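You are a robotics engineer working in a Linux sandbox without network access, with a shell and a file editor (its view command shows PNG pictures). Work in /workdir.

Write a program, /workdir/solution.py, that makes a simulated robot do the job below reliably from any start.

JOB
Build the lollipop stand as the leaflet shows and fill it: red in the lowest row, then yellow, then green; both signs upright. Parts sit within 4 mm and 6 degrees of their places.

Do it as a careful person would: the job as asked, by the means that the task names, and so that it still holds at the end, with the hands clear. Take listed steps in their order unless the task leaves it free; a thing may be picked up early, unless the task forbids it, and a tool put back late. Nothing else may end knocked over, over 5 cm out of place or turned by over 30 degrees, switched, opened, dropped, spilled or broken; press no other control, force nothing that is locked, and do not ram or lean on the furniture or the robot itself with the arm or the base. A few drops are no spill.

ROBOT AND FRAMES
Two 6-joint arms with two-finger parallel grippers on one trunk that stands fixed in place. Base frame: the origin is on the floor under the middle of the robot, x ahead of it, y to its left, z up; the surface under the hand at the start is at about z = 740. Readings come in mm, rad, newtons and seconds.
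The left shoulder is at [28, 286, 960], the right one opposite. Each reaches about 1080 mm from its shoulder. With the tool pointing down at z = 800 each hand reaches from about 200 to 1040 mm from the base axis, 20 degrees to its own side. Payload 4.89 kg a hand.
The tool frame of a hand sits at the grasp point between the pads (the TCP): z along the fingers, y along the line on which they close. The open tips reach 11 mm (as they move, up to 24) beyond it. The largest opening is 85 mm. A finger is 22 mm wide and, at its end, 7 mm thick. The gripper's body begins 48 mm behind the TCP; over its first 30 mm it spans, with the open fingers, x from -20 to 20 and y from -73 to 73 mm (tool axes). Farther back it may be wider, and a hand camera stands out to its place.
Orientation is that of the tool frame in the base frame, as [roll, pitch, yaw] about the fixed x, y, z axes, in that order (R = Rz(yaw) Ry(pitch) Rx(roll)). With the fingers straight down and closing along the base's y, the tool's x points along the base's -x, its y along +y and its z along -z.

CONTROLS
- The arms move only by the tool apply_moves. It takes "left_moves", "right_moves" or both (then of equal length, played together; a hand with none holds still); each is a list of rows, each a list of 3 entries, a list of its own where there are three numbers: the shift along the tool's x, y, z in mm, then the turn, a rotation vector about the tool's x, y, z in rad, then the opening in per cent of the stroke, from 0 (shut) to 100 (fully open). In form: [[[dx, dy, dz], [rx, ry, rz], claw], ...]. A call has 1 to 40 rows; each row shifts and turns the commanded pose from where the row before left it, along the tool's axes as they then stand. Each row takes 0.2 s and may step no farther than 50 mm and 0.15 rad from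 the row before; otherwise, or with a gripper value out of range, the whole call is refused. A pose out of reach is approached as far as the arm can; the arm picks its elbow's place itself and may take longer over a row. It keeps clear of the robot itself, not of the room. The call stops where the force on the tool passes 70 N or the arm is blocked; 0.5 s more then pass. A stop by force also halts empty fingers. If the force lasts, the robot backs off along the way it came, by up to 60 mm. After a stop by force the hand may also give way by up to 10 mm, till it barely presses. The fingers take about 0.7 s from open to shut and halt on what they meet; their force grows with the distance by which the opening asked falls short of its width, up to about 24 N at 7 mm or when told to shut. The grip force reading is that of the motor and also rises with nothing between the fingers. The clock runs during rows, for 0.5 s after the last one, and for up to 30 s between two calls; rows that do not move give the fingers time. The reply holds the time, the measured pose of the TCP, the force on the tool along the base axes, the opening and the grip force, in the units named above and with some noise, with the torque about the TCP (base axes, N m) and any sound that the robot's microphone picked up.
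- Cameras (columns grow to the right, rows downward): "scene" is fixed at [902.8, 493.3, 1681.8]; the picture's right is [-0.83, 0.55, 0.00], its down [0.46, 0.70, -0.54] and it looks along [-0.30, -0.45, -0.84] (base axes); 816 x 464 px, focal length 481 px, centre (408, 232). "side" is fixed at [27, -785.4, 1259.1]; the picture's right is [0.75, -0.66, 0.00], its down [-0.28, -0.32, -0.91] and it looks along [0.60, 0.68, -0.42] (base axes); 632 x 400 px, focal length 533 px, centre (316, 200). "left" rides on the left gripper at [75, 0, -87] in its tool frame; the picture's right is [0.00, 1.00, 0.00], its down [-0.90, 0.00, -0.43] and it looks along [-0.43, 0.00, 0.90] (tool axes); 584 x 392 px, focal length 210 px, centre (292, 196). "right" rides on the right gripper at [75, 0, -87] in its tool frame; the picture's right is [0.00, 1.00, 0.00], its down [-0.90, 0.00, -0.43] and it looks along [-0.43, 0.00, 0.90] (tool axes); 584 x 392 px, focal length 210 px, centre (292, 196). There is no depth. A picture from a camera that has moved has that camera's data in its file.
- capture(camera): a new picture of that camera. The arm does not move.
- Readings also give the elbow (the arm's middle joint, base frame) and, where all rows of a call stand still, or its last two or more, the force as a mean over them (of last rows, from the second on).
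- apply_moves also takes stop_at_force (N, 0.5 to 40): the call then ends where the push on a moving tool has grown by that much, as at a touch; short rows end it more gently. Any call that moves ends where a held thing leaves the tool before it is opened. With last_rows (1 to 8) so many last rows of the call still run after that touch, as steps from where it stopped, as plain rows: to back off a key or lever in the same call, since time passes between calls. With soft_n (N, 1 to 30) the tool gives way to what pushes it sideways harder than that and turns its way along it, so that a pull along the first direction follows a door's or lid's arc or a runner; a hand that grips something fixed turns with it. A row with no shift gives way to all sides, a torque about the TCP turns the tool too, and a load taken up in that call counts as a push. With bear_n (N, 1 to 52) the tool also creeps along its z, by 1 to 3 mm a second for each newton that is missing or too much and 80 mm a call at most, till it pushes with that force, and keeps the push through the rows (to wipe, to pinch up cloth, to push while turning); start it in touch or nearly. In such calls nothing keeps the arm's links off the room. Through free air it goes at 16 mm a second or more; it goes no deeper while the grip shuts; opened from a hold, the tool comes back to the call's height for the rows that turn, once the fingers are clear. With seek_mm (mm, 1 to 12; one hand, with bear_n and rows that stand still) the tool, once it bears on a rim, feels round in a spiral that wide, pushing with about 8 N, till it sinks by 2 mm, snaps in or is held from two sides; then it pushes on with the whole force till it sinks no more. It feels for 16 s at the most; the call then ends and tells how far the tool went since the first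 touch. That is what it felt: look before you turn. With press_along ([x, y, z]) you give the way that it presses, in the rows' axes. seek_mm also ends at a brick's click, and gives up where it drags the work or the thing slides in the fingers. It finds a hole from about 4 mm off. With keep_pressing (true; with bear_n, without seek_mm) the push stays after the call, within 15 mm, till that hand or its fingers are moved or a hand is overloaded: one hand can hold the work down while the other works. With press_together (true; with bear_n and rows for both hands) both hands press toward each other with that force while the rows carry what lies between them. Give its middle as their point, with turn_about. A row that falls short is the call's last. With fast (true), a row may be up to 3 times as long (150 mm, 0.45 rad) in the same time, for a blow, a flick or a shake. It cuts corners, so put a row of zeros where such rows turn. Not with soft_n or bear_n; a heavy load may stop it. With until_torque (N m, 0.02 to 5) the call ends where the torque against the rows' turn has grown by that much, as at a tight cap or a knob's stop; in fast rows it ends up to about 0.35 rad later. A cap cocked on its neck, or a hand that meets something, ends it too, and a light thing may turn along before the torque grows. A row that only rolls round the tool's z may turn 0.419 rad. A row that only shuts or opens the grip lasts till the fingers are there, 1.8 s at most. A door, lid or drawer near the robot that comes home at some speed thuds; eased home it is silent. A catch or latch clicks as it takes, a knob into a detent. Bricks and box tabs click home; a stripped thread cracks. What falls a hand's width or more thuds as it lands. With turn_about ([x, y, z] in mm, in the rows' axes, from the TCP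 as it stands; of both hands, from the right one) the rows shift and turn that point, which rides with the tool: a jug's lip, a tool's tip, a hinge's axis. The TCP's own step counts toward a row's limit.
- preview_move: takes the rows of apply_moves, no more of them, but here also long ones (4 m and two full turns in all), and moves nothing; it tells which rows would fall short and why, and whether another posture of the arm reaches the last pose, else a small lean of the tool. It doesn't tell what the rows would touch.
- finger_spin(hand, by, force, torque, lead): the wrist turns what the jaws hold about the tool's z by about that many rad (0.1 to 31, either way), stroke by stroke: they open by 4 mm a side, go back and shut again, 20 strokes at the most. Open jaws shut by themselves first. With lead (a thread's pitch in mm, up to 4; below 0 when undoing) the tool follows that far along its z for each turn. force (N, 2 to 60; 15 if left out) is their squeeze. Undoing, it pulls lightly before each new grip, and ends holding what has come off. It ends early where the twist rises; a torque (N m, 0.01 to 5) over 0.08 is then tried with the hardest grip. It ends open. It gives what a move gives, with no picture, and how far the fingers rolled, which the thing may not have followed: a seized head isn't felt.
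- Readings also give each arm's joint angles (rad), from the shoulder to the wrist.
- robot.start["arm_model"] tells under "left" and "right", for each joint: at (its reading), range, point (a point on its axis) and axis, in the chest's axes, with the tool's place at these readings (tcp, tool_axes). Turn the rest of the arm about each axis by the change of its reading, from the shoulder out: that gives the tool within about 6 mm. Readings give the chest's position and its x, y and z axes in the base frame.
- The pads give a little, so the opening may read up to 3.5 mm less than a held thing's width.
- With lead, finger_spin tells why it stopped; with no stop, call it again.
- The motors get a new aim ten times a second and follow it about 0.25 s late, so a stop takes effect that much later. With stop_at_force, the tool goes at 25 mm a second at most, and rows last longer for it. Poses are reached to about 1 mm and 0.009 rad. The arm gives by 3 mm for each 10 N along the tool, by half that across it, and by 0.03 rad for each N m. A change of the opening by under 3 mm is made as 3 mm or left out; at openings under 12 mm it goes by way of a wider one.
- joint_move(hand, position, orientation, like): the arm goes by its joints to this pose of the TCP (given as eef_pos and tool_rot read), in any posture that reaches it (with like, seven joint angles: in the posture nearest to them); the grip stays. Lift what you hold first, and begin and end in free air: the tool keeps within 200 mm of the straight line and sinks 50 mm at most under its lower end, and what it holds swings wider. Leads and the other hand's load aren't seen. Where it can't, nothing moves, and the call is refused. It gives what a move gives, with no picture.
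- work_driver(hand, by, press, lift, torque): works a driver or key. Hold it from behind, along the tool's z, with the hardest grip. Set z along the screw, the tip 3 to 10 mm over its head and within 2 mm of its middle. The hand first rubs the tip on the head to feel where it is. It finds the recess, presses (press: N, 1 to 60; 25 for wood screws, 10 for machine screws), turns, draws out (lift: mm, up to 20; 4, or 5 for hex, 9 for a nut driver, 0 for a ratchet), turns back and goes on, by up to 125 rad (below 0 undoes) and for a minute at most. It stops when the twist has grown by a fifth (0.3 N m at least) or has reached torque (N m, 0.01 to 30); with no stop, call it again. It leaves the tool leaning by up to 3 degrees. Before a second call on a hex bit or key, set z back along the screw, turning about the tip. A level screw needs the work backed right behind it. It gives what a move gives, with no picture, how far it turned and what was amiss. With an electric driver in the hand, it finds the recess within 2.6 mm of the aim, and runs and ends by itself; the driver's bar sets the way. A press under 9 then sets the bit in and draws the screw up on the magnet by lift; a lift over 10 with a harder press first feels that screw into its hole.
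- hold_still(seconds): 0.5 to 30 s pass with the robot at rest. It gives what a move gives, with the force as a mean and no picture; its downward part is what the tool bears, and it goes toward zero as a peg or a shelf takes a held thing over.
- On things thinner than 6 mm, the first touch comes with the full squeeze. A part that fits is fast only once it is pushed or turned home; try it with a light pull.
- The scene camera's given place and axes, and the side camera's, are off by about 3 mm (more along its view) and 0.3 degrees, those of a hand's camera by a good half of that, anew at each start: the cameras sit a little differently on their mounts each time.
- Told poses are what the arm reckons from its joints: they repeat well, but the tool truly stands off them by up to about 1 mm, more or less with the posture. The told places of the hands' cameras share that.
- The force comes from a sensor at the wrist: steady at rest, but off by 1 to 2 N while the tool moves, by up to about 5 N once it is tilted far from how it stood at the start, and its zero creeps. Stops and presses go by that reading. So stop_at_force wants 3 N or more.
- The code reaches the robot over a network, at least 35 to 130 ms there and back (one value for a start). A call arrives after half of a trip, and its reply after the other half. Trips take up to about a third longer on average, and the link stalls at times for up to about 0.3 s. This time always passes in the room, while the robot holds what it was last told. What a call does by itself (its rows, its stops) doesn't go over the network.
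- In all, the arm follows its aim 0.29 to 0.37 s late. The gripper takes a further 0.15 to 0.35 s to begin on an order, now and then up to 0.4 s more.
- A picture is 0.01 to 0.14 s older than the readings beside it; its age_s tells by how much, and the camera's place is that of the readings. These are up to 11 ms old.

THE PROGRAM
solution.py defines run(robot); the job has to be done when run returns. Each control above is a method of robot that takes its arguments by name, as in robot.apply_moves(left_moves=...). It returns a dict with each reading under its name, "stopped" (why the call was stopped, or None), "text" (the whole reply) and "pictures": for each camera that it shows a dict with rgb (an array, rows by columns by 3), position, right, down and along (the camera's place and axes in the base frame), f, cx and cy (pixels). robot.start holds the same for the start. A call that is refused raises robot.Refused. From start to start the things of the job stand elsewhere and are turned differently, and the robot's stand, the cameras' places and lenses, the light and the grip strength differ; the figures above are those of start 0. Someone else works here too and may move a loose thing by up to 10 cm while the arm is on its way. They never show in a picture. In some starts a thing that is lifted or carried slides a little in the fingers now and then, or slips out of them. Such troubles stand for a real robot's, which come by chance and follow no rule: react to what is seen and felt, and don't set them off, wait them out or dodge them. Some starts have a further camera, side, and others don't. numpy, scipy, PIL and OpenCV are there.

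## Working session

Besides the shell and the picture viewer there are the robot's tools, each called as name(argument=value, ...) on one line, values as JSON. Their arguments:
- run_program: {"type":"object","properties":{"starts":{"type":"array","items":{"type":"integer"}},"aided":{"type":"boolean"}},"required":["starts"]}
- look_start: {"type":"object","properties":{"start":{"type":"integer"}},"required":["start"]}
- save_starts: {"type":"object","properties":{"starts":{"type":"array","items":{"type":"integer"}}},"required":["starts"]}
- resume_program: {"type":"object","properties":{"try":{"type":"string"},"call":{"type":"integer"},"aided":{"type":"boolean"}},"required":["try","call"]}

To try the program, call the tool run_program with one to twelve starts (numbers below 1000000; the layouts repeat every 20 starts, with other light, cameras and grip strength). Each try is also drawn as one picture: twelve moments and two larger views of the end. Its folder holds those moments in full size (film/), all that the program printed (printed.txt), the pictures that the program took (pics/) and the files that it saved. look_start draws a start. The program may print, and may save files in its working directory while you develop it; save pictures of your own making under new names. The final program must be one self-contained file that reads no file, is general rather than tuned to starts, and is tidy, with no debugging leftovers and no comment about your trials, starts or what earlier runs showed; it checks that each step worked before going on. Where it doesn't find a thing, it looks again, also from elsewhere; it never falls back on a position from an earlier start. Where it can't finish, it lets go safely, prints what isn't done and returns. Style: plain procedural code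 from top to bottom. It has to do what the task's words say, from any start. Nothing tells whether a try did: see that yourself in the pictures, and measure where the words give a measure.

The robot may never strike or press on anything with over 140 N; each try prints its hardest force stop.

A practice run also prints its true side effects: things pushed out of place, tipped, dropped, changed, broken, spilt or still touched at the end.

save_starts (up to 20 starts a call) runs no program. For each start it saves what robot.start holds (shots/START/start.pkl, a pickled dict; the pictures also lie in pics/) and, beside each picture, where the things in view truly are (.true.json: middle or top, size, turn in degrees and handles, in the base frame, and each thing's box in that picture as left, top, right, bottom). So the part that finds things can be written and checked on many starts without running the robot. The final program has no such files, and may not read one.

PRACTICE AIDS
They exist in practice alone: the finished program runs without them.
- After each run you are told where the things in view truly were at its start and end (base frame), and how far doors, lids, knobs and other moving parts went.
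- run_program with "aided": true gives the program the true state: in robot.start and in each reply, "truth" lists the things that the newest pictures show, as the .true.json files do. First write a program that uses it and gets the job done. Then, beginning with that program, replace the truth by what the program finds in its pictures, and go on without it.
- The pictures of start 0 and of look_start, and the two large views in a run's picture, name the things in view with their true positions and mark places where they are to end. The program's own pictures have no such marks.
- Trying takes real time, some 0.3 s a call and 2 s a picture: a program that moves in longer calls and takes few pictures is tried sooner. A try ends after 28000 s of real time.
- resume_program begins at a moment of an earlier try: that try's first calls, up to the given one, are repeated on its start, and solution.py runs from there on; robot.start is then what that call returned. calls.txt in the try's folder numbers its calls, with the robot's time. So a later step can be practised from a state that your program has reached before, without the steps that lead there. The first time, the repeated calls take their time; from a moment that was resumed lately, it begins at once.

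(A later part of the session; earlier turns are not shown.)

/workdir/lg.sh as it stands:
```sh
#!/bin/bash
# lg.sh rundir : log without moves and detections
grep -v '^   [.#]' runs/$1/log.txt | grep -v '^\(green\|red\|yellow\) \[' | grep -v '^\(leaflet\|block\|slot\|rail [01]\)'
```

```bash
cd /workdir && ./build.sh p1.py p2.py p3.py dbg.py p4.py p5.py && cat p3.py
```

```text
# ---------------------------------------------------------------- pictures

def ramp(value, low, high):
    return np.clip((value - low) / (high - low), 0, 1)


def project(view, points):
    """Pixel places and depths of points."""
    local = (np.asarray(points, float) - view["at"][:3, 3]) @ view["at"][:3, :3]
    depth = local[..., 2]
    return local[..., :2] * (view["f"] / np.maximum(depth, 4.0))[..., None] + view["centre"], depth


def ray(view, pixel):
    return unit(view["at"][:3, :3] @ np.append((pixel - view["centre"]) / view["f"], 1.0))


def sample(image, pixels, outside=0.0):
    flat = np.asarray(pixels, np.float32).reshape(-1, 2)
    wide = np.resize(flat, (len(flat) // 1024 + 1, 1024, 2))
    values = cv2.remap(image, wide, None, cv2.INTER_LINEAR, borderValue=outside)
    return values.reshape((-1,) + image.shape[2:])[:len(flat)].reshape(np.shape(pixels)[:-1] + image.shape[2:])


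def free_of(view, pieces, grow=2):
    """A mask that is 1 where none of the convex pieces is in the picture."""
    mask = np.ones(view["rgb"].shape[:2], np.uint8)
    for piece in pieces:
        pixels, depth = project(view, piece)
        if depth.max() > 4:
            cv2.fillConvexPoly(mask, cv2.convexHull(np.round(pixels).astype(np.int32)), 0)
    return cv2.erode(mask, np.ones((2 * grow + 1,) * 2, np.uint8)).astype(np.float32)


def without(view, pieces, grow=2):
    return dict(view, open=view["open"] * free_of(view, pieces, grow))


def table_tint(views):
    """The colour of the grey table as a camera shows it."""
    spots = np.array(list(itertools.product(range(350, 760, 10), range(-450, 460, 10), [TABLE])))
    colours = np.vstack([sample(v["rgb"], project(v, spots)[0])[sample(v["open"], project(v, spots)[0]) > 0.99] for v in views])
    colours = colours[(colours.max(1) < 245) & (colours.min(1) > 60)]
    tint = np.median(colours / colours.mean(1, keepdims=True), axis=0)
    return tint.astype(np.float32)


def channel(view, name):
    """A colour measure of a picture: 'is ...' is a share from 0 to 1, the others are plain differences."""
    if name not in view["channels"]:
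        r, g, b = cv2.split(view["rgb"])
        top = np.maximum(np.maximum(r, g), b) + 20
        measures = {
            "red": lambda: r - np.maximum(g, b),
            "yellow": lambda: np.minimum(r, g) - b - 0.5 * np.maximum(r - g, 0),
            "green": lambda: g - np.maximum(r, b),
            "blue": lambda: b - r,
            "pink": lambda: np.minimum(r, b) - g + 0.3 * (r - g),
            "wood": lambda: r - b,
            "light": lambda: (r + g + b) / 3,
            "dark": lambda: -(r + g + b) / 3,
            "white": lambda: np.minimum(np.minimum(r, g), b),
            "thin": lambda: cv2.morphologyEx(channel(view, "white"), cv2.MORPH_TOPHAT, np.ones((9, 9), np.uint8)),
            "shade": lambda: -np.log((r + g + b) / 3 + 10),
            "is red": lambda: ramp(channel(view, "red") / top, 0.2, 0.55),
            "is yellow": lambda: ramp(channel(view, "yellow") / top, 0.12, 0.42),
            "is green": lambda: ramp(channel(view, "green") / top, 0.05, 0.35),
            "is blue": lambda: ramp(channel(view, "blue") / top, 0.25, 0.45),
            "is pink": lambda: ramp((np.minimum(r, b) - g) / top, 0.05, 0.14),
            "is wood": lambda: ramp(channel(view, "wood") / top, 0.15, 0.3) * ramp((g - b) / top, 0.04, 0.12) * ramp((r - g) / top, 0.02, 0.08),
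            "is ring": lambda: ramp(channel(view, "blue") / top, 0.0, 0.3),
        }
        view["channels"][name] = measures[name]().astype(np.float32)
    return view["channels"][name]


# ---------------------------------------------------------------- coarse search over the table

WORK_AREA = (220, 1100, -760, 640)


def plan_map(views, name, z, area, cell):
    """A channel as it lies on the level z, averaged over the pictures that show the spot; and their count."""
    x, y = np.meshgrid(np.arange(area[0], area[1], cell), np.arange(area[2], area[3], cell), indexing="ij")
    points = np.stack([x, y, np.full(x.shape, z)], -1)
    total, count = np.zeros(x.shape, np.float32), np.zeros(x.shape, np.float32)
    for view in views:
        pixels, depth = project(view, points)
        seen = (sample(view["open"], pixels) > 0.99) & (depth > 30)
        total += seen * sample(channel(view, name), pixels)
        count += seen
    return total / np.maximum(count, 1), count


def search(views, probes, yaws, area=WORK_AREA, cell=3.0, count=1, spacing=40.0):
    """The best places of a pattern lying on the table, as (score, frame).

    A probe is (channel, height, points, reference points or None, cap); it adds the channel's mean at the
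    points, less that at the reference points, up to the cap.
    """
    rim = int(240 / cell)
    maps = {}
    for name, z, *_ in probes:
        if (name, z) not in maps:
            values, seen = plan_map(views, name, TABLE + z, area, cell)
            maps[name, z] = np.pad(np.where(seen > 0, values, np.nan), rim, constant_values=np.nan)
    rows, columns = values.shape

    def mean_at(image, points, yaw):
        steps = np.round(np.asarray(points) @ turn("z", yaw)[:2, :2].T / cell).astype(int) + rim
        return sum(image[i:i + rows, j:j + columns] for i, j in steps) / len(steps)

    best, best_yaw = np.full((rows, columns), -9.0, np.float32), np.zeros((rows, columns))
    for yaw in yaws:
        score = 0
        for name, z, points, reference, cap in probes:
            value = mean_at(maps[name, z], points, yaw)
            if reference is not None:
                value = value - mean_at(maps[name, z], reference, yaw)
            score = score + np.nan_to_num(np.clip(value / cap, -1, 1)) / len(probes)
        best_yaw[score > best] = yaw
        best = np.maximum(best, score)
    best, found = best + 0.2 * (cv2.blur(best, (3, 3)) - best), []
    for _ in range(count):
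        i, j = np.unravel_index(np.argmax(best), best.shape)
        found.append((float(best[i, j]), lying(area[0] + i * cell, area[2] + j * cell, best_yaw[i, j])))
        cv2.circle(best, (int(j), int(i)), int(spacing / cell), -9, -1)
    return found


def rim_probes(name, half_x, half_y, z, cap, depth=6):
    """Probes that compare the inside of a rectangle with its outside, all along its rim."""
    probes = []
    for side in (-1, 1):
        for share in (-0.8, -0.27, 0.27, 0.8):
            probes.append((name, z, [(side * (half_x - depth), share * half_y)], [(side * (half_x + depth), share * half_y)], cap))
            probes.append((name, z, [(share * half_x, side * (half_y - depth))], [(share * half_x, side * (half_y + depth))], cap))
    return probes


def base_probes():
    probes = rim_probes("shade", 94, 122, 18, 0.4)
    for x, y in itertools.product((-45, 0, 45), (-1, 1)):
        probes.append(("shade", 18, [(x, 100 * y)], [(x, 88 * y), (x, 112 * y)], 0.3))
    return probes


def leaflet_probes():
    probes = [("shade", 0, [(-7, y)], [(7, y)], 0.15) for y in range(-180, 181, 60)]
    for z, side in itertools.product((10, 40), (-1, 1)):
        probes.append(("shade", z, [(0.577 * z, 220 * side)], [(0.577 * z, 203 * side)], 0.15))
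    return probes


def rail_probes():
    probes = []
    for x in HOLES:
        probes.append(("is ring", 25, [(x - 3, 0), (x + 3, 0), (x, -3), (x, 3)], [(x - 15, 0), (x + 15, 0)], 0.4))
        probes.append(("shade", 25, [(x, 0)], [(x - 15, 0), (x + 15, 0)], 0.3))
    for x in (-100, 100):
        probes.append(("light", 25, [(x, -5), (x, 5)], [(x, -19), (x, 19)], 60))
    return probes


def rack_probes(names):
    marks = {"cheek": ("is blue", ((25, (-62, -20, 20, 62)), (65, (-62, -25)), (140, (-62,)))),
             "plate": ("is yellow", ((34, (-34, 0, 34)),)),
             "sign": ("is pink", ((88, (-100, -50, 0, 50, 100)), (22, (-110, 110))))}
    probes = rim_probes("is wood", 63, 134, 18, 1.0, 9)[::3]
    for name in names:
        colour, levels = marks[kind_of(name)]
        for z, spots in levels:
            probes += [(colour, z + 6, carry(IN_RACK[name], [(x, 0, 0)])[:, :2], None, 1.0) for x in spots]
    return probes


# ---------------------------------------------------------------- fitting outlines and dots

def outline_samples(view, pieces):
    """Points on the outline of a union of convex pieces, with the outward direction in the picture."""
    hulls, points, normals = [], [], []
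    for piece in pieces:
        pixels = project(view, piece)[0]
        order = cv2.convexHull(pixels.astype(np.float32), returnPoints=False)[:, 0]
        a, b = pixels[order], pixels[np.roll(order, -1)]
        outward = unit((b - a)[:, ::-1] * [1, -1] + 1e-9)
        hulls.append((a, outward))
        for k, (i, j) in enumerate(zip(order, np.roll(order, -1))):
            length = np.linalg.norm(b[k] - a[k])
            n = int(min(length, 4 + length / 4, 50)) * (length > 2.5)
            share = np.linspace(1.2, length - 1.2, n)[:, None] / (length + 1e-9)
            points.append(piece[i] + share * (piece[j] - piece[i]))
            normals.append(np.tile(outward[k], (n, 1)))
    points, normals = np.vstack(points), np.vstack(normals)
    pixels, depth = project(view, points)
    keep = depth > 25
    for a, outward in hulls:
        keep &= (((pixels + 0.4 * normals)[:, None] - a) * outward).sum(-1).max(1) > 0
    return points[keep], normals[keep]


def find_edges(image, mask, pixels, normals, reach):
    """Where the image falls off along each normal: the places, and flags for 'in sight' and 'found'."""
    steps = np.arange(-reach - 1.5, reach + 1.6, 0.5)
    lines = pixels[:, None] + steps[:, None] * normals[:, None]
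    along = normals[:, None, ::-1] * [1, -1]
    profile = sum(sample(image, lines + k * along) for k in (-0.8, 0, 0.8)) / 3
    clear = sample(mask, lines) > 0.99
    fall = np.where(clear[:, :-4] & clear[:, 4:], profile[:, :-4] - profile[:, 4:], 0)
    middle = steps[2:-2]
    crests = fall[:, 1:-1] * (fall[:, 1:-1] >= np.maximum(fall[:, :-2], fall[:, 2:]))
    peak = np.argmax(crests * (1 - 0.4 * np.abs(middle[1:-1]) / reach), axis=1) + 1
    low, top, high = (fall[np.arange(len(peak)), peak + k] for k in (-1, 0, 1))
    offset = middle[peak] + np.clip(0.25 * (low - high) / np.minimum(low - 2 * top + high, -1e-6), -0.5, 0.5)
    in_sight = clear[:, np.abs(steps) <= 2.5].all(1)
    return pixels + offset[:, None] * normals, in_sight, in_sight & (top > 10) & (top >= np.maximum(low, high))


def fit_outline(sights, T, spread, reaches=(8, 4, 2.5), camera=np.zeros(6)):
    """Moves a frame so that the outlines of its shapes meet the edges in the pictures.

    A sight is (picture, the shape's pieces, the channel in which it stands out). spread and camera say how far
    each of the six freedoms of the frame and of the camera may be off.
    Returns the frame, the share of the visible outline that was met, and the camera's correction.
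    """
    spread = np.concatenate([spread, camera])
    free = np.flatnonzero(spread)

    def state(x):
        twelve = np.zeros(12)
        twelve[free] = x[:-1] * spread[free]
        correction = nudge(twelve[6:])
        return T @ nudge(twelve[:6]), [dict(view, at=view["at"] @ correction) for view, _, _ in sights], correction

    def misses(x):
        now, views, _ = state(x)
        across = [((project(views[k], carry(now, p))[0] - e) * n).sum(1) for k, p, n, e in matches]
        return np.concatenate([np.concatenate(across) + 0.15 * x[-1], x])

    x = np.zeros(len(free) + 1)
    for reach in reaches:
        (now, views, _), matches, total = state(x), [], 0
        for k, (view, (_, pieces, name)) in enumerate(zip(views, sights)):
            points, normals = outline_samples(view, [carry(now, piece) for piece in pieces])
            if len(points):
                edges, in_sight, found = find_edges(channel(view, name), view["open"], project(view, points)[0], normals, reach)
                matches.append((k, carry(inverse(now), points[found]), normals[found], edges[found]))
                total += in_sight.sum()
        if sum(len(match[1]) for match in matches) < 8:
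            return T, 0.0, np.eye(4)
        x = least_squares(misses, x, loss="cauchy", f_scale=reach / 5, max_nfev=20).x
    return state(x)[0], float((np.abs(misses(x)[:-len(x)]) < 1.0).sum() / total), state(x)[2]


def find_dot(view, name, spot, radius, reach):
    """The pixel at the middle of a round mark that lies in a frame's plane near its origin, or None."""
    if between(spot[:3, 2], view["at"][:3, 3] - spot[:3, 3]) > 68:
        return None
    grid = np.arange(-radius - reach - 3, radius + reach + 3.1, 0.5)
    x, y = np.meshgrid(grid, grid, indexing="ij")
    pixels = project(view, carry(spot, np.stack([x, y, 0 * x], -1)))[0]
    patch, clear = sample(channel(view, name), pixels), sample(view["open"], pixels) > 0.99
    n = int(2 * radius + 5)
    distance = np.hypot(*np.mgrid[-n:n + 1, -n:n + 1]) / 2
    mark = np.clip(radius + 0.5 - distance, 0, 1)
    if name == "blue":
        mark *= np.clip(distance - 0.6 * radius + 0.5, 0, 1)
    match = cv2.matchTemplate(patch, cv2.GaussianBlur(mark, (0, 0), 1.5).astype(np.float32), cv2.TM_CCOEFF_NORMED)
    i, j = np.unravel_index(np.argmax(match), match.shape)
    inside = 0 < i < len(match) - 1 and 0 < j < len(match) - 1
    if not inside or match[i, j] < 0.6 or not clear[i + 3:i + 2 * n - 2, j + 3:j + 2 * n - 2].all():
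        return None
    fine = [0.25 * (a - c) / min(a - 2 * b + c, -1e-6) for a, b, c in (match[i - 1:i + 2, j], match[i, j - 1:j + 2])]
    return project(view, carry(spot, [grid[i + n] + fine[0], grid[j + n] + fine[1], 0]))[0]


def fit_dots(views, dots, T, name, radius, spread, reach=7.0):
    """Moves a frame so that its dots meet the marks in the pictures; returns it and how many were met."""
    spread = np.asarray(spread, float)
    matches = []
    for view in views:
        for dot in dots:
            pixel = find_dot(view, name, T @ shift(*dot), radius, reach)
            if pixel is not None:
                matches.append((view, dot, pixel))
    if not matches:
        return T, 0

    def misses(x):
        now = T @ nudge(x * spread)
        return np.concatenate([project(view, carry(now, dot))[0] - pixel for view, dot, pixel in matches] + [0.3 * x])

    x = least_squares(misses, np.zeros(6), loss="soft_l1", f_scale=0.5, max_nfev=30).x
    return T @ nudge(x * spread), int((np.linalg.norm(misses(x)[:-6].reshape(-1, 2), axis=1) < 1.5).sum())


# ---------------------------------------------------------------- finding a part that lies anyhow

PAINT = {"cheek": "blue", "plate": "yellow", "sign": "pink"}


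def scattered(frames, kind, count, shifts, turns, chance):
    """So many copies of the frames, each shifted and turned about the part's middle at random."""
    changes = np.tile(np.eye(4), (count, 1, 1))
    changes[:, :3, :3] = Rotation.from_rotvec(chance.normal(size=(count, 3)) * turns, degrees=True).as_matrix()
    changes[:, :3, 3] = middle_of(kind) - changes[:, :3, :3] @ middle_of(kind) + chance.normal(size=(count, 3)) * shifts
    return np.resize(frames, (count, 4, 4)) @ changes


def likely_frames(views, kind, chance):
    """Frames from which to begin the search for a part: where its colour shows, or for a rail, a light bar."""
    if kind == "rail":
        return np.array([shift(z=z - 25) @ T for z in (25, 37, 55, 80, 105)
                         for _, T in search(views, rim_probes("white", 118, 12, z, 25), range(0, 180, 3), cell=4, count=4)])
    levels = np.array([3, 20, 45, 75, 130, 180])
    maps = [plan_map(views, "is " + PAINT[kind], TABLE + z, WORK_AREA, 4) for z in levels]
    weights = np.array([cv2.blur(share * (count > 1), (7, 7)) for share, count in maps], float) ** 6 + 1e-30
    k, i, j = np.unravel_index(chance.choice(weights.size, 12000, p=weights.ravel() / weights.sum()), weights.shape)
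    attitudes = chance.uniform(-180, 180, (len(k), 3))
    attitudes[::3, :2], attitudes[1::3, 1] = 0, 0
    attitudes[1::3, 0] = np.copysign(90, attitudes[1::3, 0])
    frames = np.tile(np.eye(4), (len(k), 1, 1))
    frames[:, :3, :3] = Rotation.from_euler("xyz", attitudes, degrees=True).as_matrix()
    frames[:, :3, 3] = np.c_[WORK_AREA[0] + 4 * i, WORK_AREA[2] + 4 * j, TABLE + levels[k]] - frames[:, :3, :3] @ middle_of(kind)
    return frames


def hunt(views, kind, frames=None):
    """The frame in which a part's rim best parts its colour from the surroundings, and how well it does."""
    chance = np.random.default_rng(len(views))
    frames = likely_frames(views, kind, chance) if frames is None else frames
    name, contrast, facing = ("white", 25, UP) if kind == "rail" else ("is " + PAINT[kind], 0.8, np.array([0, 1, 0]))
    eye = pointing(middle_of(kind) + 5000 * facing, -facing)
    rim, outward = outline_samples({"at": eye, "f": 5000, "centre": 0}, SHAPES[kind])
    pick = np.flatnonzero(rim[:, 2] > 13)
    pick = pick[np.linspace(0, len(pick) - 1, 32).astype(int)]
    rim, outward = rim[pick] * (1, 0.0 + (kind == "rail"), 1), outward[pick] @ eye[:3, :2].T
    for reach in (10, 8, 7, 6, 5, 4, 3, 2, 1.5, 1, 0.5):
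        if len(frames) < 3000:
            turns = reach * (np.array([0, 0.5, 0.5]) if kind == "rail" else 60 / np.linalg.norm(middle_of(kind) + [30, 0, 0]))
            frames = np.vstack([frames, scattered(frames, kind, 3000, 0.6 * reach, turns, chance)])
        depth = 2.5 + 0.4 * reach
        points = np.array([rim - depth * outward, rim + depth * outward])[:, None] @ frames[:, :3, :3].transpose(0, 2, 1) + frames[:, None, :3, 3]
        total, count = 0, 0.5
        for view in views:
            pixels = project(view, points)[0]
            inside, outside = sample(cv2.GaussianBlur(channel(view, name), (0, 0), 0.2 * reach + 0.3), pixels)
            seen = (sample(view["open"], pixels) > 0.99).all(0)
            total, count = total + seen * np.clip((inside - outside) / contrast, -1, 1), count + seen
        sunk = np.maximum(TABLE - 3 - (np.vstack(SHAPES[kind]) @ frames[:, 2, :3].T).min(0) - frames[:, 2, 3], 0)
        scores = (total / count).mean(1) - 0.02 * sunk - (frames[:, 2, 2] < -0.9)
        frames = frames[np.argsort(-scores)[:int(15 * reach)]]
    return frames[0], scores.max()


def print_upward(views, kind, T):
    """A sign's frame, turned if need be so that its print lies in the upper part."""
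    half, _, height = np.max(SHAPES[kind], (0, 1))

    def paint_below(T):
        points = carry(T, [(x * half, 0, z * height) for x in np.linspace(-0.6, 0.6, 30) for z in (0.18, 0.24, 0.3)])
        pixels = [project(view, points)[0] for view in views]
        return np.mean(np.concatenate([sample(channel(view, "is " + PAINT[kind]), p)[sample(view["open"], p) > 0.99]
                                       for view, p in zip(views, pixels)] + [[0]]))

    return T if T[2, 2] > 0.9 else max((T, T @ turned(kind, "y", 180)), key=paint_below)


# ---------------------------------------------------------------- finding lollipops

def find_balls(views, colour, area, heights, cell=2.5):
    """What may be balls of a colour at some heights above the table, as (score, middle)."""
    distance = np.hypot(*np.mgrid[-9:10, -9:10]) * cell
    inside, around = distance < 11, (distance > 16) & (distance < 22)
    scores = []
    for z in heights:
        share = plan_map(views, "is " + colour, TABLE + z, area, cell)[0]
        scores.append(cv2.filter2D(share, -1, inside / inside.sum() - 0.8 * around / around.sum()) - 0.001 * z)
    best, level, found = np.max(scores, 0), np.argmax(scores, 0), []
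    while best.max() > 0.2 and len(found) < 12:
        i, j = np.unravel_index(np.argmax(best), best.shape)
        found.append((best[i, j], np.array([area[0] + i * cell, area[2] + j * cell, TABLE + heights[level[i, j]]])))
        cv2.circle(best, (int(j), int(i)), int(21 / cell), 0, -1)
    return found


def stick_scores(views, colour, centre, directions):
    """How much the pictures look like a wrapper and a stick leaving a ball in each direction."""
    points = centre + directions[:, None] * np.array([17, 21, 30, 36, 42, 48, 54, 60, 66, 69, 77, 81])[:, None]
    total, count = 0, 0.01
    for view in views:
        pixels, depth = project(view, points)
        seen = (sample(view["open"], pixels) > 0.99) & (depth > 30)
        white = np.minimum(sample(channel(view, "thin"), pixels) / 50, 1)
        value = np.hstack([sample(channel(view, "is " + colour), pixels[:, :2]), white[:, 2:10], -0.5 * white[:, 10:]])
        total, count = total + seen * value, count + seen
    return (total / count).sum(1) / 10


def drawn_lollipop(view, pixels, T, blur):
    """How much of each pixel the coloured wrapper and the stick of a lollipop cover."""
    camera = inverse(T) @ view["at"]
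    eye, rays = camera[:3, 3], unit(np.c_[(pixels - view["centre"]) / view["f"], np.ones(len(pixels))] @ camera[:3, :3].T)
    softness = blur * np.linalg.norm(eye) / view["f"]

    def inside(margin):
        return 0.5 + 0.5 * np.tanh(margin / softness)

    misses = [np.linalg.norm(np.cross(rays, eye - UP * z), axis=1) for z, _ in WRAPPER]
    wrapper = inside(np.max([radius - miss for miss, (_, radius) in zip(misses, WRAPPER)], axis=0))
    hit = eye[2] - rays[:, 2] * (rays @ eye + np.sqrt(np.maximum(BALL ** 2 - misses[0] ** 2, 0)))
    band = (inside(2.2 - hit) - inside(-2.2 - hit)) * inside(BALL + 1 - misses[0])
    nearest = eye - rays * (rays[:, :2] @ eye[:2] / (rays[:, :2] ** 2).sum(1))[:, None]
    aside = np.linalg.norm(nearest[:, :2], axis=1)
    stick = (inside(STICK_RADIUS - aside) - inside(-STICK_RADIUS - aside)) * inside(STICK - nearest[:, 2]) * inside(nearest[:, 2] - 25)
    return wrapper * (1 - band), stick


def fit_lollipop(views, colour, T, spread, tip_height=None):
    """Moves a lollipop until its drawing is like the pictures; returns it and the likeness of wrapper and stick."""
    spread, x, likeness = np.array([*spread, 0.0]), np.zeros(6), [0.0, 0.0]

    def moved(x):
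        return shift(*(x * spread)[:3]) @ T @ nudge([0, 0, 0, *(x * spread)[3:]])

    def compared(x):
        for view, pixels, part, seen in patches:
            drawn = drawn_lollipop(view, pixels, moved(x), blur)[part]
            gain = max(drawn @ seen / (drawn @ drawn + 1e-6), 0.5)
            yield part, drawn, seen / gain

    def misses(x):
        resting = [] if tip_height is None else [0.5 * (carry(moved(x), UP * STICK)[2] - tip_height)]
        return np.concatenate([drawn - seen for _, drawn, seen in compared(x)] + [0.3 * x, resting])

    for blur, margin in ((1.6, 5.0), (1.1, 3.0)):
        patches = []
        for view in views:
            for part, name, scale, piece in ((0, "is " + colour, 1, box(-13, 13, -13, 13, -13, 22)), (1, "thin", 60, box(-2, 2, -2, 2, 30, STICK + 2))):
                corners, depth = project(view, carry(moved(x), piece + np.sign(piece - piece.mean(0)) * margin))
                if depth.min() > 30:
                    area = np.zeros(view["open"].shape, np.uint8)
                    cv2.fillConvexPoly(area, cv2.convexHull(np.round(corners).astype(np.int32)), 1)
                    rows, columns = np.nonzero(area * view["open"])
                    pixels = np.c_[columns, rows].astype(float)
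                    if len(rows) > 40 and drawn_lollipop(view, pixels, moved(x), blur)[part].sum() > 15:
                        patches.append((view, pixels, part, channel(view, name)[rows, columns] / scale))
        if not any(patch[2] == 0 for patch in patches):
            return T, 0.0, 0.0
        x = least_squares(misses, x, loss="soft_l1", f_scale=0.3, max_nfev=12).x
    for part in (0, 1):
        pairs = [np.stack([drawn, seen]) for p, drawn, seen in compared(x) if p == part]
        if pairs:
            spreads = np.cov(np.hstack(pairs))
            likeness[part] = float(spreads[0, 1] / np.sqrt(spreads[0, 0] * spreads[1, 1] + 1e-12))
    return moved(x), *likeness


def fit_across_sight(view, colour, T, turning):
    """Fits a lollipop to one picture while keeping its distance from the camera."""
    sight = pointing(T[:3, 3], T[:3, 3] - view["at"][:3, 3])
    fitted, *likeness = fit_lollipop([dict(view, at=inverse(sight) @ view["at"])], colour, inverse(sight) @ T, (3, 3, 0, turning, turning))
    return sight @ fitted, *likeness


def spot_lollipop(views, colour, centre):
    """The frame of the lollipop whose ball is near a point, with the likeness of its wrapper and stick."""
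    T = shift(*centre)
    for spread in ([4, 4, 6, 10, 10], [2, 2, 3, 5, 5]):
        tip_heights = max(T[2, 3] - TABLE, BALL) + STICK * DIRECTIONS[:, 2]
        directions, tip_heights = DIRECTIONS[tip_heights > -2], tip_heights[tip_heights > -2]
        scores = stick_scores(views, colour, T[:3, 3], directions) + 0.08 * (np.abs(tip_heights - STICK_RADIUS) < 2)
        T, *likeness = fit_lollipop(views, colour, pointing(T[:3, 3], directions[np.argmax(scores)]), spread)
    if T[2, 3] < TABLE + BALL + 4 and carry(T, UP * STICK)[2] < TABLE + 7:
        return fit_lollipop(views, colour, pointing([*T[:2, 3], TABLE + BALL], T[:3, 2]), [2, 2, 0, 3, 3], TABLE + STICK_RADIUS)
    return T, *likeness
```

run_program(starts=[1,4,5,6,7,8], aided=true)

```text
start 1: the program ran to its end; ended at 1273 s after 663 calls; force stops 0; side effects: none; picture: runs/023_start1/film.png
truly, at the start (base frame, mm): stand base middle [600.0, 35.0, 749.0], turned -90.0 degrees; stepped cheek middle [820.0, 385.0, 826.0], turned -89.0 degrees; stepped cheek middle [774.0, 385.0, 826.0], turned -89.0 degrees; price plate middle [776.0, 260.0, 767.0], turned -89.0 degrees; pink sign middle [865.0, 346.0, 793.0], turned -89.0 degrees; white rail middle [448.0, 305.0, 752.0], turned -78.0 degrees; strawberry lollipop middle [608.0, -450.0, 748.0], turned 117.0 degrees; strawberry lollipop middle [441.0, 80.0, 748.0], turned 144.0 degrees; strawberry lollipop middle [359.0, -102.0, 748.0], turned 80.0 degrees; strawberry lollipop middle [744.0, -307.0, 748.0], turned 120.0 degrees; white rail middle [558.0, 311.0, 752.0], turned -81.0 degrees; lemon lollipop middle [465.0, -165.0, 748.0], turned -176.0 degrees; lemon lollipop middle [372.0, -238.0, 748.0], turned 106.0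 degrees; lemon lollipop middle [720.0, -188.0, 748.0], turned 175.0 degrees; lemon lollipop middle [645.0, -129.0, 748.0], turned 89.0 degrees; white rail middle [663.0, 310.0, 752.0], turned -67.0 degrees
truly, at the end (base frame, mm): stand base middle [600.0, 35.0, 749.0], turned -90.0 degrees; stepped cheek middle [609.0, 135.0, 826.0], turned 0.0 degrees; stepped cheek middle [610.0, -65.0, 826.0], turned 0.0 degrees; price plate middle [519.0, 35.0, 767.0], turned -90.0 degrees; pink sign middle [671.0, 36.0, 923.0], turned -90.0 degrees; white rail middle [641.0, 35.0, 831.0], turned -90.0 degrees; strawberry lollipop middle [556.0, 12.0, 821.0], turned 105.0 degrees; strawberry lollipop middle [557.0, 58.0, 821.0], turned 73.0 degrees; strawberry lollipop middle [556.0, -35.0, 821.0], turned 105.0 degrees; strawberry lollipop middle [556.0, 106.0, 821.0], turned 75.0 degrees; white rail middle [600.0, 35.0, 807.0], turned -90.0 degrees; lemon lollipop middle [597.0, 56.0, 845.0], turned 76.0 degrees; lemon lollipop middle [598.0, -35.0, 845.0], turned 75.0 degrees; lemon lollipop middle [597.0, 105.0, 845.0], turned 104.0 degrees; lemon lollipop middle [598.0, 11.0, 845.0], turned 105.0 degrees; white rail middle [557.0, 35.0, 783.0], turned -90.0 degrees
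a rail: it is not where it was seen
red lollipop 4: no grasp is free
red lollipop 4: no grasp is free
The stand is built and filled.

start 4: the program ran to its end; ended at 878 s after 369 calls; force stops 0; side effects: none; picture: runs/023_start4/film.png
truly, at the start (base frame, mm): stand base middle [750.0, 35.0, 749.0], turned -90.0 degrees; stepped cheek middle [919.0, 401.0, 826.0], turned -75.0 degrees; stepped cheek middle [875.0, 389.0, 826.0], turned -75.0 degrees; price plate middle [907.0, 268.0, 767.0], turned -75.0 degrees; pink sign middle [972.0, 373.0, 793.0], turned -75.0 degrees; white rail middle [525.0, 297.0, 752.0], turned -59.0 degrees; strawberry lollipop middle [600.0, -18.0, 748.0], turned -88.0 degrees; strawberry lollipop middle [596.0, -257.0, 748.0], turned -5.0 degrees; strawberry lollipop middle [860.0, -203.0, 748.0], turned 32.0 degrees; strawberry lollipop middle [690.0, -133.0, 748.0], turned -44.0 degrees; white rail middle [727.0, 297.0, 752.0], turned -86.0 degrees; lemon lollipop middle [858.0, -436.0, 748.0], turned -87.0 degrees; lemon lollipop middle [922.0, -94.0, 748.0], turned -135.0 degrees; lemon lollipop middle [508.0, -94.0, 748.0], turned 153.0 degrees; lemon lollipop middle [932.0, -198.0, 748.0], turned 42.0 degrees; white rail middle [792.0, 373.0, 752.0], turned 96.0 degrees
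truly, at the end (base frame, mm): stand base middle [750.0, 35.0, 749.0], turned -90.0 degrees; stepped cheek middle [925.0, 402.0, 826.0], turned -75.0 degrees; stepped cheek middle [759.0, -64.0, 826.0], turned 0.0 degrees; price plate middle [907.0, 268.0, 767.0], turned -75.0 degrees; pink sign middle [972.0, 373.0, 793.0], turned -75.0 degrees; white rail middle [525.0, 297.0, 752.0], turned -59.0 degrees; strawberry lollipop middle [600.0, -18.0, 748.0], turned -88.0 degrees; strawberry lollipop middle [596.0, -257.0, 748.0], turned -5.0 degrees; strawberry lollipop middle [860.0, -203.0, 748.0], turned 32.0 degrees; strawberry lollipop middle [690.0, -133.0, 748.0], turned -44.0 degrees; white rail middle [727.0, 297.0, 752.0], turned -86.0 degrees; lemon lollipop middle [858.0, -436.0, 748.0], turned -87.0 degrees; lemon lollipop middle [922.0, -94.0, 748.0], turned -135.0 degrees; lemon lollipop middle [508.0, -94.0, 748.0], turned 153.0 degrees; lemon lollipop middle [932.0, -198.0, 748.0], turned 42.0 degrees; white rail middle [792.0, 373.0, 752.0], turned 96.0 degrees
a cheek: it slipped out of the fingers
a cheek: the fingers did not close on it
a cheek: it is not where it should be
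a cheek: it is not where it should be
a cheek: it is not where it should be
a cheek: it is not where it should be
a cheek: it is not where it should be
a cheek: it is not where it should be
Not done: a cheek, and the steps after it.

start 5: the program ran to its end; ended at 1607 s after 804 calls; force stops 0; side effects: none; picture: runs/023_start5/film.png
truly, at the start (base frame, mm): stand base middle [600.0, -15.0, 749.0], turned -90.0 degrees; stepped cheek middle [751.0, 349.0, 826.0], turned -100.0 degrees; stepped cheek middle [706.0, 357.0, 826.0], turned -100.0 degrees; price plate middle [685.0, 234.0, 767.0], turned -100.0 degrees; pink sign middle [788.0, 302.0, 793.0], turned -100.0 degrees; white rail middle [388.0, 129.0, 752.0], turned 65.0 degrees; strawberry lollipop middle [417.0, -46.0, 748.0], turned 89.0 degrees; strawberry lollipop middle [763.0, -248.0, 748.0], turned 78.0 degrees; strawberry lollipop middle [748.0, -285.0, 748.0], turned 26.0 degrees; strawberry lollipop middle [488.0, -196.0, 748.0], turned 6.0 degrees; white rail middle [534.0, 244.0, 752.0], turned -88.0 degrees; lemon lollipop middle [397.0, -125.0, 748.0], turned 76.0 degrees; lemon lollipop middle [757.0, -49.0, 748.0], turned 26.0 degrees; lemon lollipop middle [775.0, -164.0, 748.0], turned 7.0 degrees; lemon lollipop middle [395.0, -198.0, 748.0], turned -54.0 degrees; white rail middle [599.0, 268.0, 752.0], turned -90.0 degrees
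truly, at the end (base frame, mm): stand base middle [600.0, -15.0, 749.0], turned -90.0 degrees; stepped cheek middle [609.0, 85.0, 826.0], turned 0.0 degrees; stepped cheek middle [609.0, -115.0, 826.0], turned 0.0 degrees; price plate middle [519.0, -15.0, 767.0], turned -90.0 degrees; pink sign middle [671.0, -15.0, 923.0], turned -90.0 degrees; white rail middle [599.0, -15.0, 807.0], turned 90.0 degrees; strawberry lollipop middle [556.0, -83.0, 821.0], turned 105.0 degrees; strawberry lollipop middle [555.0, 10.0, 821.0], turned 106.0 degrees; strawberry lollipop middle [556.0, 56.0, 821.0], turned 29.0 degrees; strawberry lollipop middle [556.0, -39.0, 821.0], turned 135.0 degrees; white rail middle [641.0, -15.0, 831.0], turned -90.0 degrees; lemon lollipop middle [597.0, -81.0, 845.0], turned 105.0 degrees; lemon lollipop middle [597.0, -36.0, 845.0], turned 74.0 degrees; lemon lollipop middle [597.0, 7.0, 845.0], turned 74.0 degrees; lemon lollipop middle [598.0, 52.0, 845.0], turned 105.0 degrees; white rail middle [558.0, -15.0, 783.0], turned -90.0 degrees
yellow lollipop 4: the stick does not find the hole
red lollipop 2: the stick does not find the hole
red lollipop 4: no grasp is free
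red lollipop 4: no grasp is free
red lollipop 4: the stick does not find the hole
The stand is built and filled.

start 6: the program ran to its end; ended at 1954 s after 953 calls; force stops 0; side effects: none; picture: runs/023_start6/film.png
truly, at the start (base frame, mm): stand base middle [650.0, -115.0, 749.0], turned -90.0 degrees; stepped cheek middle [875.0, 226.0, 826.0], turned -117.0 degrees; stepped cheek middle [834.0, 247.0, 826.0], turned -117.0 degrees; price plate middle [777.0, 136.0, 767.0], turned -117.0 degrees; pink sign middle [896.0, 170.0, 793.0], turned -117.0 degrees; white rail middle [408.0, 222.0, 752.0], turned -56.0 degrees; strawberry lollipop middle [764.0, -299.0, 748.0], turned 13.0 degrees; strawberry lollipop middle [443.0, -264.0, 748.0], turned -41.0 degrees; strawberry lollipop middle [789.0, -439.0, 748.0], turned 116.0 degrees; strawberry lollipop middle [685.0, -609.0, 748.0], turned -103.0 degrees; white rail middle [526.0, 148.0, 752.0], turned -85.0 degrees; lemon lollipop middle [434.0, -386.0, 748.0], turned 45.0 degrees; lemon lollipop middle [805.0, -13.0, 748.0], turned 85.0 degrees; lemon lollipop middle [630.0, -273.0, 748.0], turned 83.0 degrees; lemon lollipop middle [461.0, -170.0, 748.0], turned -137.0 degrees; white rail middle [665.0, 172.0, 752.0], turned -102.0 degrees
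truly, at the end (base frame, mm): stand base middle [650.0, -115.0, 749.0], turned -90.0 degrees; stepped cheek middle [660.0, -15.0, 826.0], turned 0.0 degrees; stepped cheek middle [660.0, -215.0, 826.0], turned 0.0 degrees; price plate middle [569.0, -115.0, 767.0], turned -90.0 degrees; pink sign middle [722.0, -115.0, 923.0], turned -90.0 degrees; white rail middle [692.0, -115.0, 831.0], turned -90.0 degrees; strawberry lollipop middle [607.0, -43.0, 821.0], turned 74.0 degrees; strawberry lollipop middle [606.0, -135.0, 821.0], turned 46.0 degrees; strawberry lollipop middle [606.0, -94.0, 821.0], turned 106.0 degrees; strawberry lollipop middle [606.0, -181.0, 821.0], turned 165.0 degrees; white rail middle [650.0, -116.0, 807.0], turned -90.0 degrees; lemon lollipop middle [648.0, -91.0, 845.0], turned 105.0 degrees; lemon lollipop middle [648.0, -44.0, 845.0], turned -75.0 degrees; lemon lollipop middle [652.0, -136.0, 845.0], turned 105.0 degrees; lemon lollipop middle [652.0, -187.0, 845.0], turned 75.0 degrees; white rail middle [608.0, -114.0, 783.0], turned -90.0 degrees
green lollipop 1: it slipped out of the fingers
green lollipop 1: it is not where it was seen
yellow lollipop 4: it slipped out of the fingers
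yellow lollipop 4: no grasp is free
red lollipop 1: it slipped out of the fingers
red lollipop 4: no grasp is free
red lollipop 4: no grasp is free
red lollipop 4: it slipped out of the fingers
red lollipop 4: the stick does not find the hole
The stand is built and filled.

start 7: the program ran to its end; ended at 1055 s after 494 calls; force stops 1, the hardest at 77 N; side effects: none; picture: runs/023_start7/film.png
truly, at the start (base frame, mm): stand base middle [483.0, -86.0, 749.0], turned 155.0 degrees; stepped cheek middle [814.0, 255.0, 826.0], turned -98.0 degrees; stepped cheek middle [768.0, 262.0, 826.0], turned -98.0 degrees; price plate middle [750.0, 138.0, 767.0], turned -98.0 degrees; pink sign middle [851.0, 210.0, 793.0], turned -98.0 degrees; white rail middle [428.0, 194.0, 752.0], turned 109.0 degrees; strawberry lollipop middle [737.0, -86.0, 748.0], turned 155.0 degrees; strawberry lollipop middle [557.0, -492.0, 748.0], turned 154.0 degrees; strawberry lollipop middle [631.0, -541.0, 748.0], turned 78.0 degrees; strawberry lollipop middle [652.0, -489.0, 748.0], turned 101.0 degrees; white rail middle [569.0, 239.0, 752.0], turned -84.0 degrees; lemon lollipop middle [758.0, -313.0, 748.0], turned 155.0 degrees; lemon lollipop middle [799.0, -99.0, 748.0], turned -86.0 degrees; lemon lollipop middle [559.0, -355.0, 748.0], turned 173.0 degrees; lemon lollipop middle [429.0, -367.0, 748.0], turned -139.0 degrees; white rail middle [678.0, 271.0, 752.0], turned -87.0 degrees
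truly, at the end (base frame, mm): stand base middle [483.0, -86.0, 749.0], turned 155.0 degrees; stepped cheek middle [569.0, -136.0, 826.0], turned -115.0 degrees; stepped cheek middle [388.0, -52.0, 826.0], turned -115.0 degrees; price plate middle [527.0, 48.0, 742.0], turned -103.0 degrees; pink sign middle [851.0, 210.0, 793.0], turned -98.0 degrees; white rail middle [428.0, 194.0, 752.0], turned 109.0 degrees; strawberry lollipop middle [737.0, -86.0, 748.0], turned 155.0 degrees; strawberry lollipop middle [557.0, -492.0, 748.0], turned 154.0 degrees; strawberry lollipop middle [631.0, -541.0, 748.0], turned 78.0 degrees; strawberry lollipop middle [652.0, -489.0, 748.0], turned 101.0 degrees; white rail middle [569.0, 239.0, 752.0], turned -84.0 degrees; lemon lollipop middle [758.0, -313.0, 748.0], turned 155.0 degrees; lemon lollipop middle [799.0, -99.0, 748.0], turned -86.0 degrees; lemon lollipop middle [559.0, -355.0, 748.0], turned 173.0 degrees; lemon lollipop middle [429.0, -367.0, 748.0], turned -139.0 degrees; white rail middle [678.0, 271.0, 752.0], turned -87.0 degrees
the price plate: it is not where it should be
the price plate: it had to be laid down anew
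the price plate: the arm did not get there (stopped in row 10 (left hand): the force on the tool passed its limit at 77 N (the readings are from after the stop); the commanded pose is now the measured one)
It could not be put back: the arm did not get there (None)
the price plate: no grasp is free
the price plate: no grasp is free
the price plate: no grasp is free
the price plate: no grasp is free
the price plate: no grasp is free
Not done: the price plate, and the steps after it.

start 8: the program ran to its end; ended at 2327 s after 1120 calls; force stops 0; side effects: none; picture: runs/023_start8/film.png
truly, at the start (base frame, mm): stand base middle [632.0, -41.0, 749.0], turned -88.0 degrees; stepped cheek middle [873.0, 251.0, 826.0], turned -112.0 degrees; stepped cheek middle [831.0, 268.0, 826.0], turned -112.0 degrees; price plate middle [784.0, 153.0, 767.0], turned -112.0 degrees; pink sign middle [899.0, 198.0, 793.0], turned -112.0 degrees; white rail middle [481.0, 302.0, 752.0], turned -87.0 degrees; strawberry lollipop middle [409.0, -154.0, 748.0], turned -41.0 degrees; strawberry lollipop middle [722.0, -195.0, 748.0], turned 99.0 degrees; strawberry lollipop middle [426.0, -270.0, 748.0], turned 40.0 degrees; strawberry lollipop middle [727.0, -491.0, 748.0], turned 164.0 degrees; white rail middle [491.0, 19.0, 752.0], turned 84.0 degrees; lemon lollipop middle [493.0, -461.0, 748.0], turned -1.0 degrees; lemon lollipop middle [533.0, -299.0, 768.0], turned 81.0 degrees; lemon lollipop middle [657.0, -506.0, 748.0], turned 34.0 degrees; lemon lollipop middle [703.0, -246.0, 752.0], turned -93.0 degrees; white rail middle [667.0, 294.0, 752.0], turned 64.0 degrees
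truly, at the end (base frame, mm): stand base middle [632.0, -41.0, 749.0], turned -88.0 degrees; stepped cheek middle [639.0, 60.0, 826.0], turned 2.0 degrees; stepped cheek middle [644.0, -140.0, 826.0], turned 2.0 degrees; price plate middle [551.0, -43.0, 767.0], turned -89.0 degrees; pink sign middle [704.0, -39.0, 923.0], turned -89.0 degrees; white rail middle [632.0, -40.0, 807.0], turned -89.0 degrees; strawberry lollipop middle [586.0, 28.0, 821.0], turned 77.0 degrees; strawberry lollipop middle [588.0, -63.0, 821.0], turned 77.0 degrees; strawberry lollipop middle [590.0, -109.0, 821.0], turned 106.0 degrees; strawberry lollipop middle [587.0, -19.0, 821.0], turned 77.0 degrees; white rail middle [590.0, -42.0, 783.0], turned 91.0 degrees; lemon lollipop middle [636.0, -107.0, 845.0], turned 106.0 degrees; lemon lollipop middle [633.0, -15.0, 845.0], turned 3.0 degrees; lemon lollipop middle [634.0, -61.0, 845.0], turned 46.0 degrees; lemon lollipop middle [628.0, 30.0, 845.0], turned -42.0 degrees; white rail middle [674.0, -39.0, 831.0], turned -89.0 degrees
a cheek: it slipped out of the fingers
a rail: it slipped out of the fingers
a rail: it had to be laid down anew
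green lollipop 4: no grasp is free
green lollipop 4: the fingers met something on their way
green lollipop 4: the fingers met something on their way
green lollipop 4: the fingers met something on their way
green lollipop 4: the fingers met something on their way
yellow lollipop 3: the stick does not find the hole
yellow lollipop 4: the stick does not find the hole
yellow lollipop 4: the stick does not find the hole
yellow lollipop 4: the stick does not find the hole
The stand is built and filled.
```

```bash
cd /workdir; ./lg.sh 023_start4 | cut -c1-220 | sed -n 1,80p
```

```text
base 0.85 [745.  38. 740.   0.   0.   0.]
rack 0.77 [928. 360. 740.   0.   0.  15.]
cal right 1.0 [ 0.1 -0.1 -1.1 -0.   0.   0. ] [749.2  35.7 740.    0.    0.    0.2]
cal left 1.0 [-0.6  2.5 -0.3 -0.  -0.   0. ] [749.4  35.8 740.    0.    0.    0.3]
===== clearing the site
site green 1 [897.5  58.  752.5] 6.9 5.4
site green 4 [548.  129.9 752.5] 7.0 7.0
site yellow 1 [903.2 -72.  752.5] 6.9 4.2
site yellow 3 [519.9 -68.4 752.5] 7.0 7.0
site red 1 [ 670.  -155.1  752.5] 4.9 4.9
site red 2 [569.4 -19.8 752.5] 7.0 7.0
===== a cheek
base 3 0.9 [ 0.1 -0.1  0.   0.   0.   0. ] truth[ 0.5 -0.6  0. ]t0
fit cheek 1 0.96 [874.1 389.3 747.7   0.2  -0.2 105.3] truth[-0.2 -0.7 -1.7]t0
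way left cheek 1 2.4 [ -17.4   -0.    79.5   -0.  -165.    -0. ] 20 [874.1 389.3 747.7]
left (0, 0) 10.0 [0.4 0.7]
left (-1.2, 0) 11.8 [-0.7  0.4]
left (1.2, 0) 2.2 [1.3 0.2]
fit cheek 1 0.92 [ 757.4  -64.2  747.8   -0.9   -0.4 -179.7] truth[-0.8  0.2 -1.8]t0
base 3 0.94 [-0.6  1.1  0.   0.   0.  -0. ] truth[ 1.1 -1.7  0. ]t0
sits [ 1.   0.9  1.8  0.3 -0.6  0. ]
===== a cheek
base 3 0.79 [ 0.4 -0.4  0.   0.   0.   0.1] truth[ 0.7 -1.3  0. ]t0
fit cheek 2 0.94 [918.8 401.3 747.4   0.2   0.1 104.9] truth[-0.2  0.1 -1.4]t0
way left cheek 2 -1.0 [-17.4   0.   71.5 178.5   0.  -23.5] 15 [918.8 401.3 747.4]
!!!!! a cheek it slipped out of the fingers
base 6 0.82 [ 0.2  0.8  0.   0.   0.  -0.3] truth[ 0.5 -2.1  0. ]t0
rack 0.71 [928. 368. 740.   0.   0.  18.]
hunt cheek 2 0.32 [984.2 481.6 745.6  62.9 -11.5 -27.3]
hunt cheek 2 0.38 [895.6 269.7 800.5 -51.4  98.4  94.9] [-0.79, 0.6, -0.06] truth[-44.2  -4.   47.5]t0
way left cheek 2 -3.3 [-41.   20.6  78.   83.7 -83.7  58.6] 74 [895.6 269.7 800.5]
!!!!! a cheek the fingers did not close on it
base 6 0.86 [-0.1  0.5  0.   0.   0.  -0.4] truth[ 0.6 -2.6  0. ]t0
rack 0.67 [928. 364. 740.   0.   0.  18.]
hunt cheek 2 0.36 [970.6 461.6 750.7  70.1   1.1 -11.1]
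hunt cheek 2 0.37 [ 874.5  355.1  754.7    2.2   33.2 -129.3] [-0.21, -0.39, 0.89] truth[-82.2 -19.8 -28.1]t4
base 3 0.8 [-0.1 -1.3  0.   0.   0.   0.6] truth[ 0.7 -1.4  0. ]t0
fit cheek 2 0.18 [ 882.3  346.4  747.9    3.5   22.7 -137.4] truth[-79.4 -32.6 -19.6]t4
!!!!! a cheek it is not where it should be
base 6 0.84 [ 0.4  1.6  0.   0.   0.  -0.3] truth[ 0.3 -3.   0. ]t0
rack 0.63 [928. 364. 740.   0.   0.  18.]
hunt cheek 2 0.33 [983.3 477.2 745.9  62.3 -13.9 -26.6]
hunt cheek 2 0.34 [952.2 405.5 768.5 -24.8 -29.5  80.2] [0.09, -0.57, 0.82] truth[ -1.1 -11.3 -17.3]t4
base 3 0.8 [-0.2 -1.7  0.   0.   0.   0.4] truth[ 0.5 -1.3  0. ]t0
fit cheek 2 0.15 [950.2 397.9 770.8 -27.8 -27.4  80.5] truth[  3.  -11.5 -20.3]t4
!!!!! a cheek it is not where it should be
base 6 0.76 [ 0.1  1.5  0.   0.   0.  -0.5] truth[ 0.4 -2.7  0. ]t0
rack 0.68 [932. 360. 740.   0.   0.  12.]
hunt cheek 2 0.39 [819.3 370.5 878.   68.4 135.3  30.8]
hunt cheek 2 0.41 [885.6 385.2 753.7   6.8   4.6 133.2] [0.06, 0.1, 0.99] truth[-10.3 -33.   -3.5]t4
base 3 0.81 [-0.1 -1.5  0.   0.   0.   0.5] truth[ 0.5 -1.2  0. ]t0
fit cheek 2 0.44 [889.4 384.7 750.5   4.8   4.4 131.3] truth[ -7.8 -31.8  -1.2]t4
!!!!! a cheek it is not where it should be
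base 6 0.82 [-0.2  1.2  0.   0.   0.  -0.2] truth[ 0.7 -2.4  0. ]t0
rack 0.69 [928. 368. 740.   0.   0.  18.]
hunt cheek 2 0.27 [976.9 468.1 751.5  68.  -10.8 -30.8]
hunt cheek 2 0.31 [915.2 287.5 864.1 -70.6 -23.4  27.3] [0.04, -0.96, 0.28] truth[69.9 64.8 -5.3]t4
base 3 0.81 [ 0.  -1.1  0.   0.   0.   0.1] truth[ 0.7 -1.4  0. ]t0
fit cheek 2 0.05 [904.1 283.8 858.9 -64.9 -17.   21.7] truth[69.3 71.3 -5.1]t4
!!!!! a cheek it is not where it should be
base 6 0.88 [ 0.2  1.3  0.   0.   0.  -0.5] truth[ 0.5 -2.7  0. ]t0
rack 0.68 [928. 364. 740.   0.   0.  15.]
hunt cheek 2 0.17 [960.5 435.4 776.8  88.2 -16.5 -38.8]
hunt cheek 2 0.3 [998.8 374.  782.   10.3 -35.7  14.3] [0.6, 0.09, 0.8] truth[-26.8  51.7 -10.9]t4
base 3 0.79 [-0.1 -1.3  0.   0.   0.   0.6] truth[ 0.6 -1.3  0. ]t0
fit cheek 2 0.05 [1003.8  379.2  794.4   10.5  -39.9   14. ] truth[-34.1  46.8 -13.8]t4
!!!!! a cheek it is not where it should be
base 6 0.82 [ 0.2  1.8  0.   0.   0.  -0.4] truth[ 0.4 -3.2  0. ]t0
rack 0.65 [920. 360. 740.   0.   0.  15.]
hunt cheek 2 0.36 [ 889.5  329.9  809.1 -105.9   71.4    8.8]
hunt cheek 2 0.35 [966.4 405.6 816.2  34.5 -29.6  42.7] [0.62, 0.32, 0.71] truth[-21.5  32.  -61.6]t4
base 3 0.8 [-0.3 -1.9  0.   0.   0.   0.4] truth[ 0.6 -1.3  0. ]t0
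fit cheek 2 0.11 [961.9 406.8 798.1  24.3 -37.4  59.2] truth[  2.7  31.2 -45.6]t4
!!!!! a cheek it is not where it should be
```

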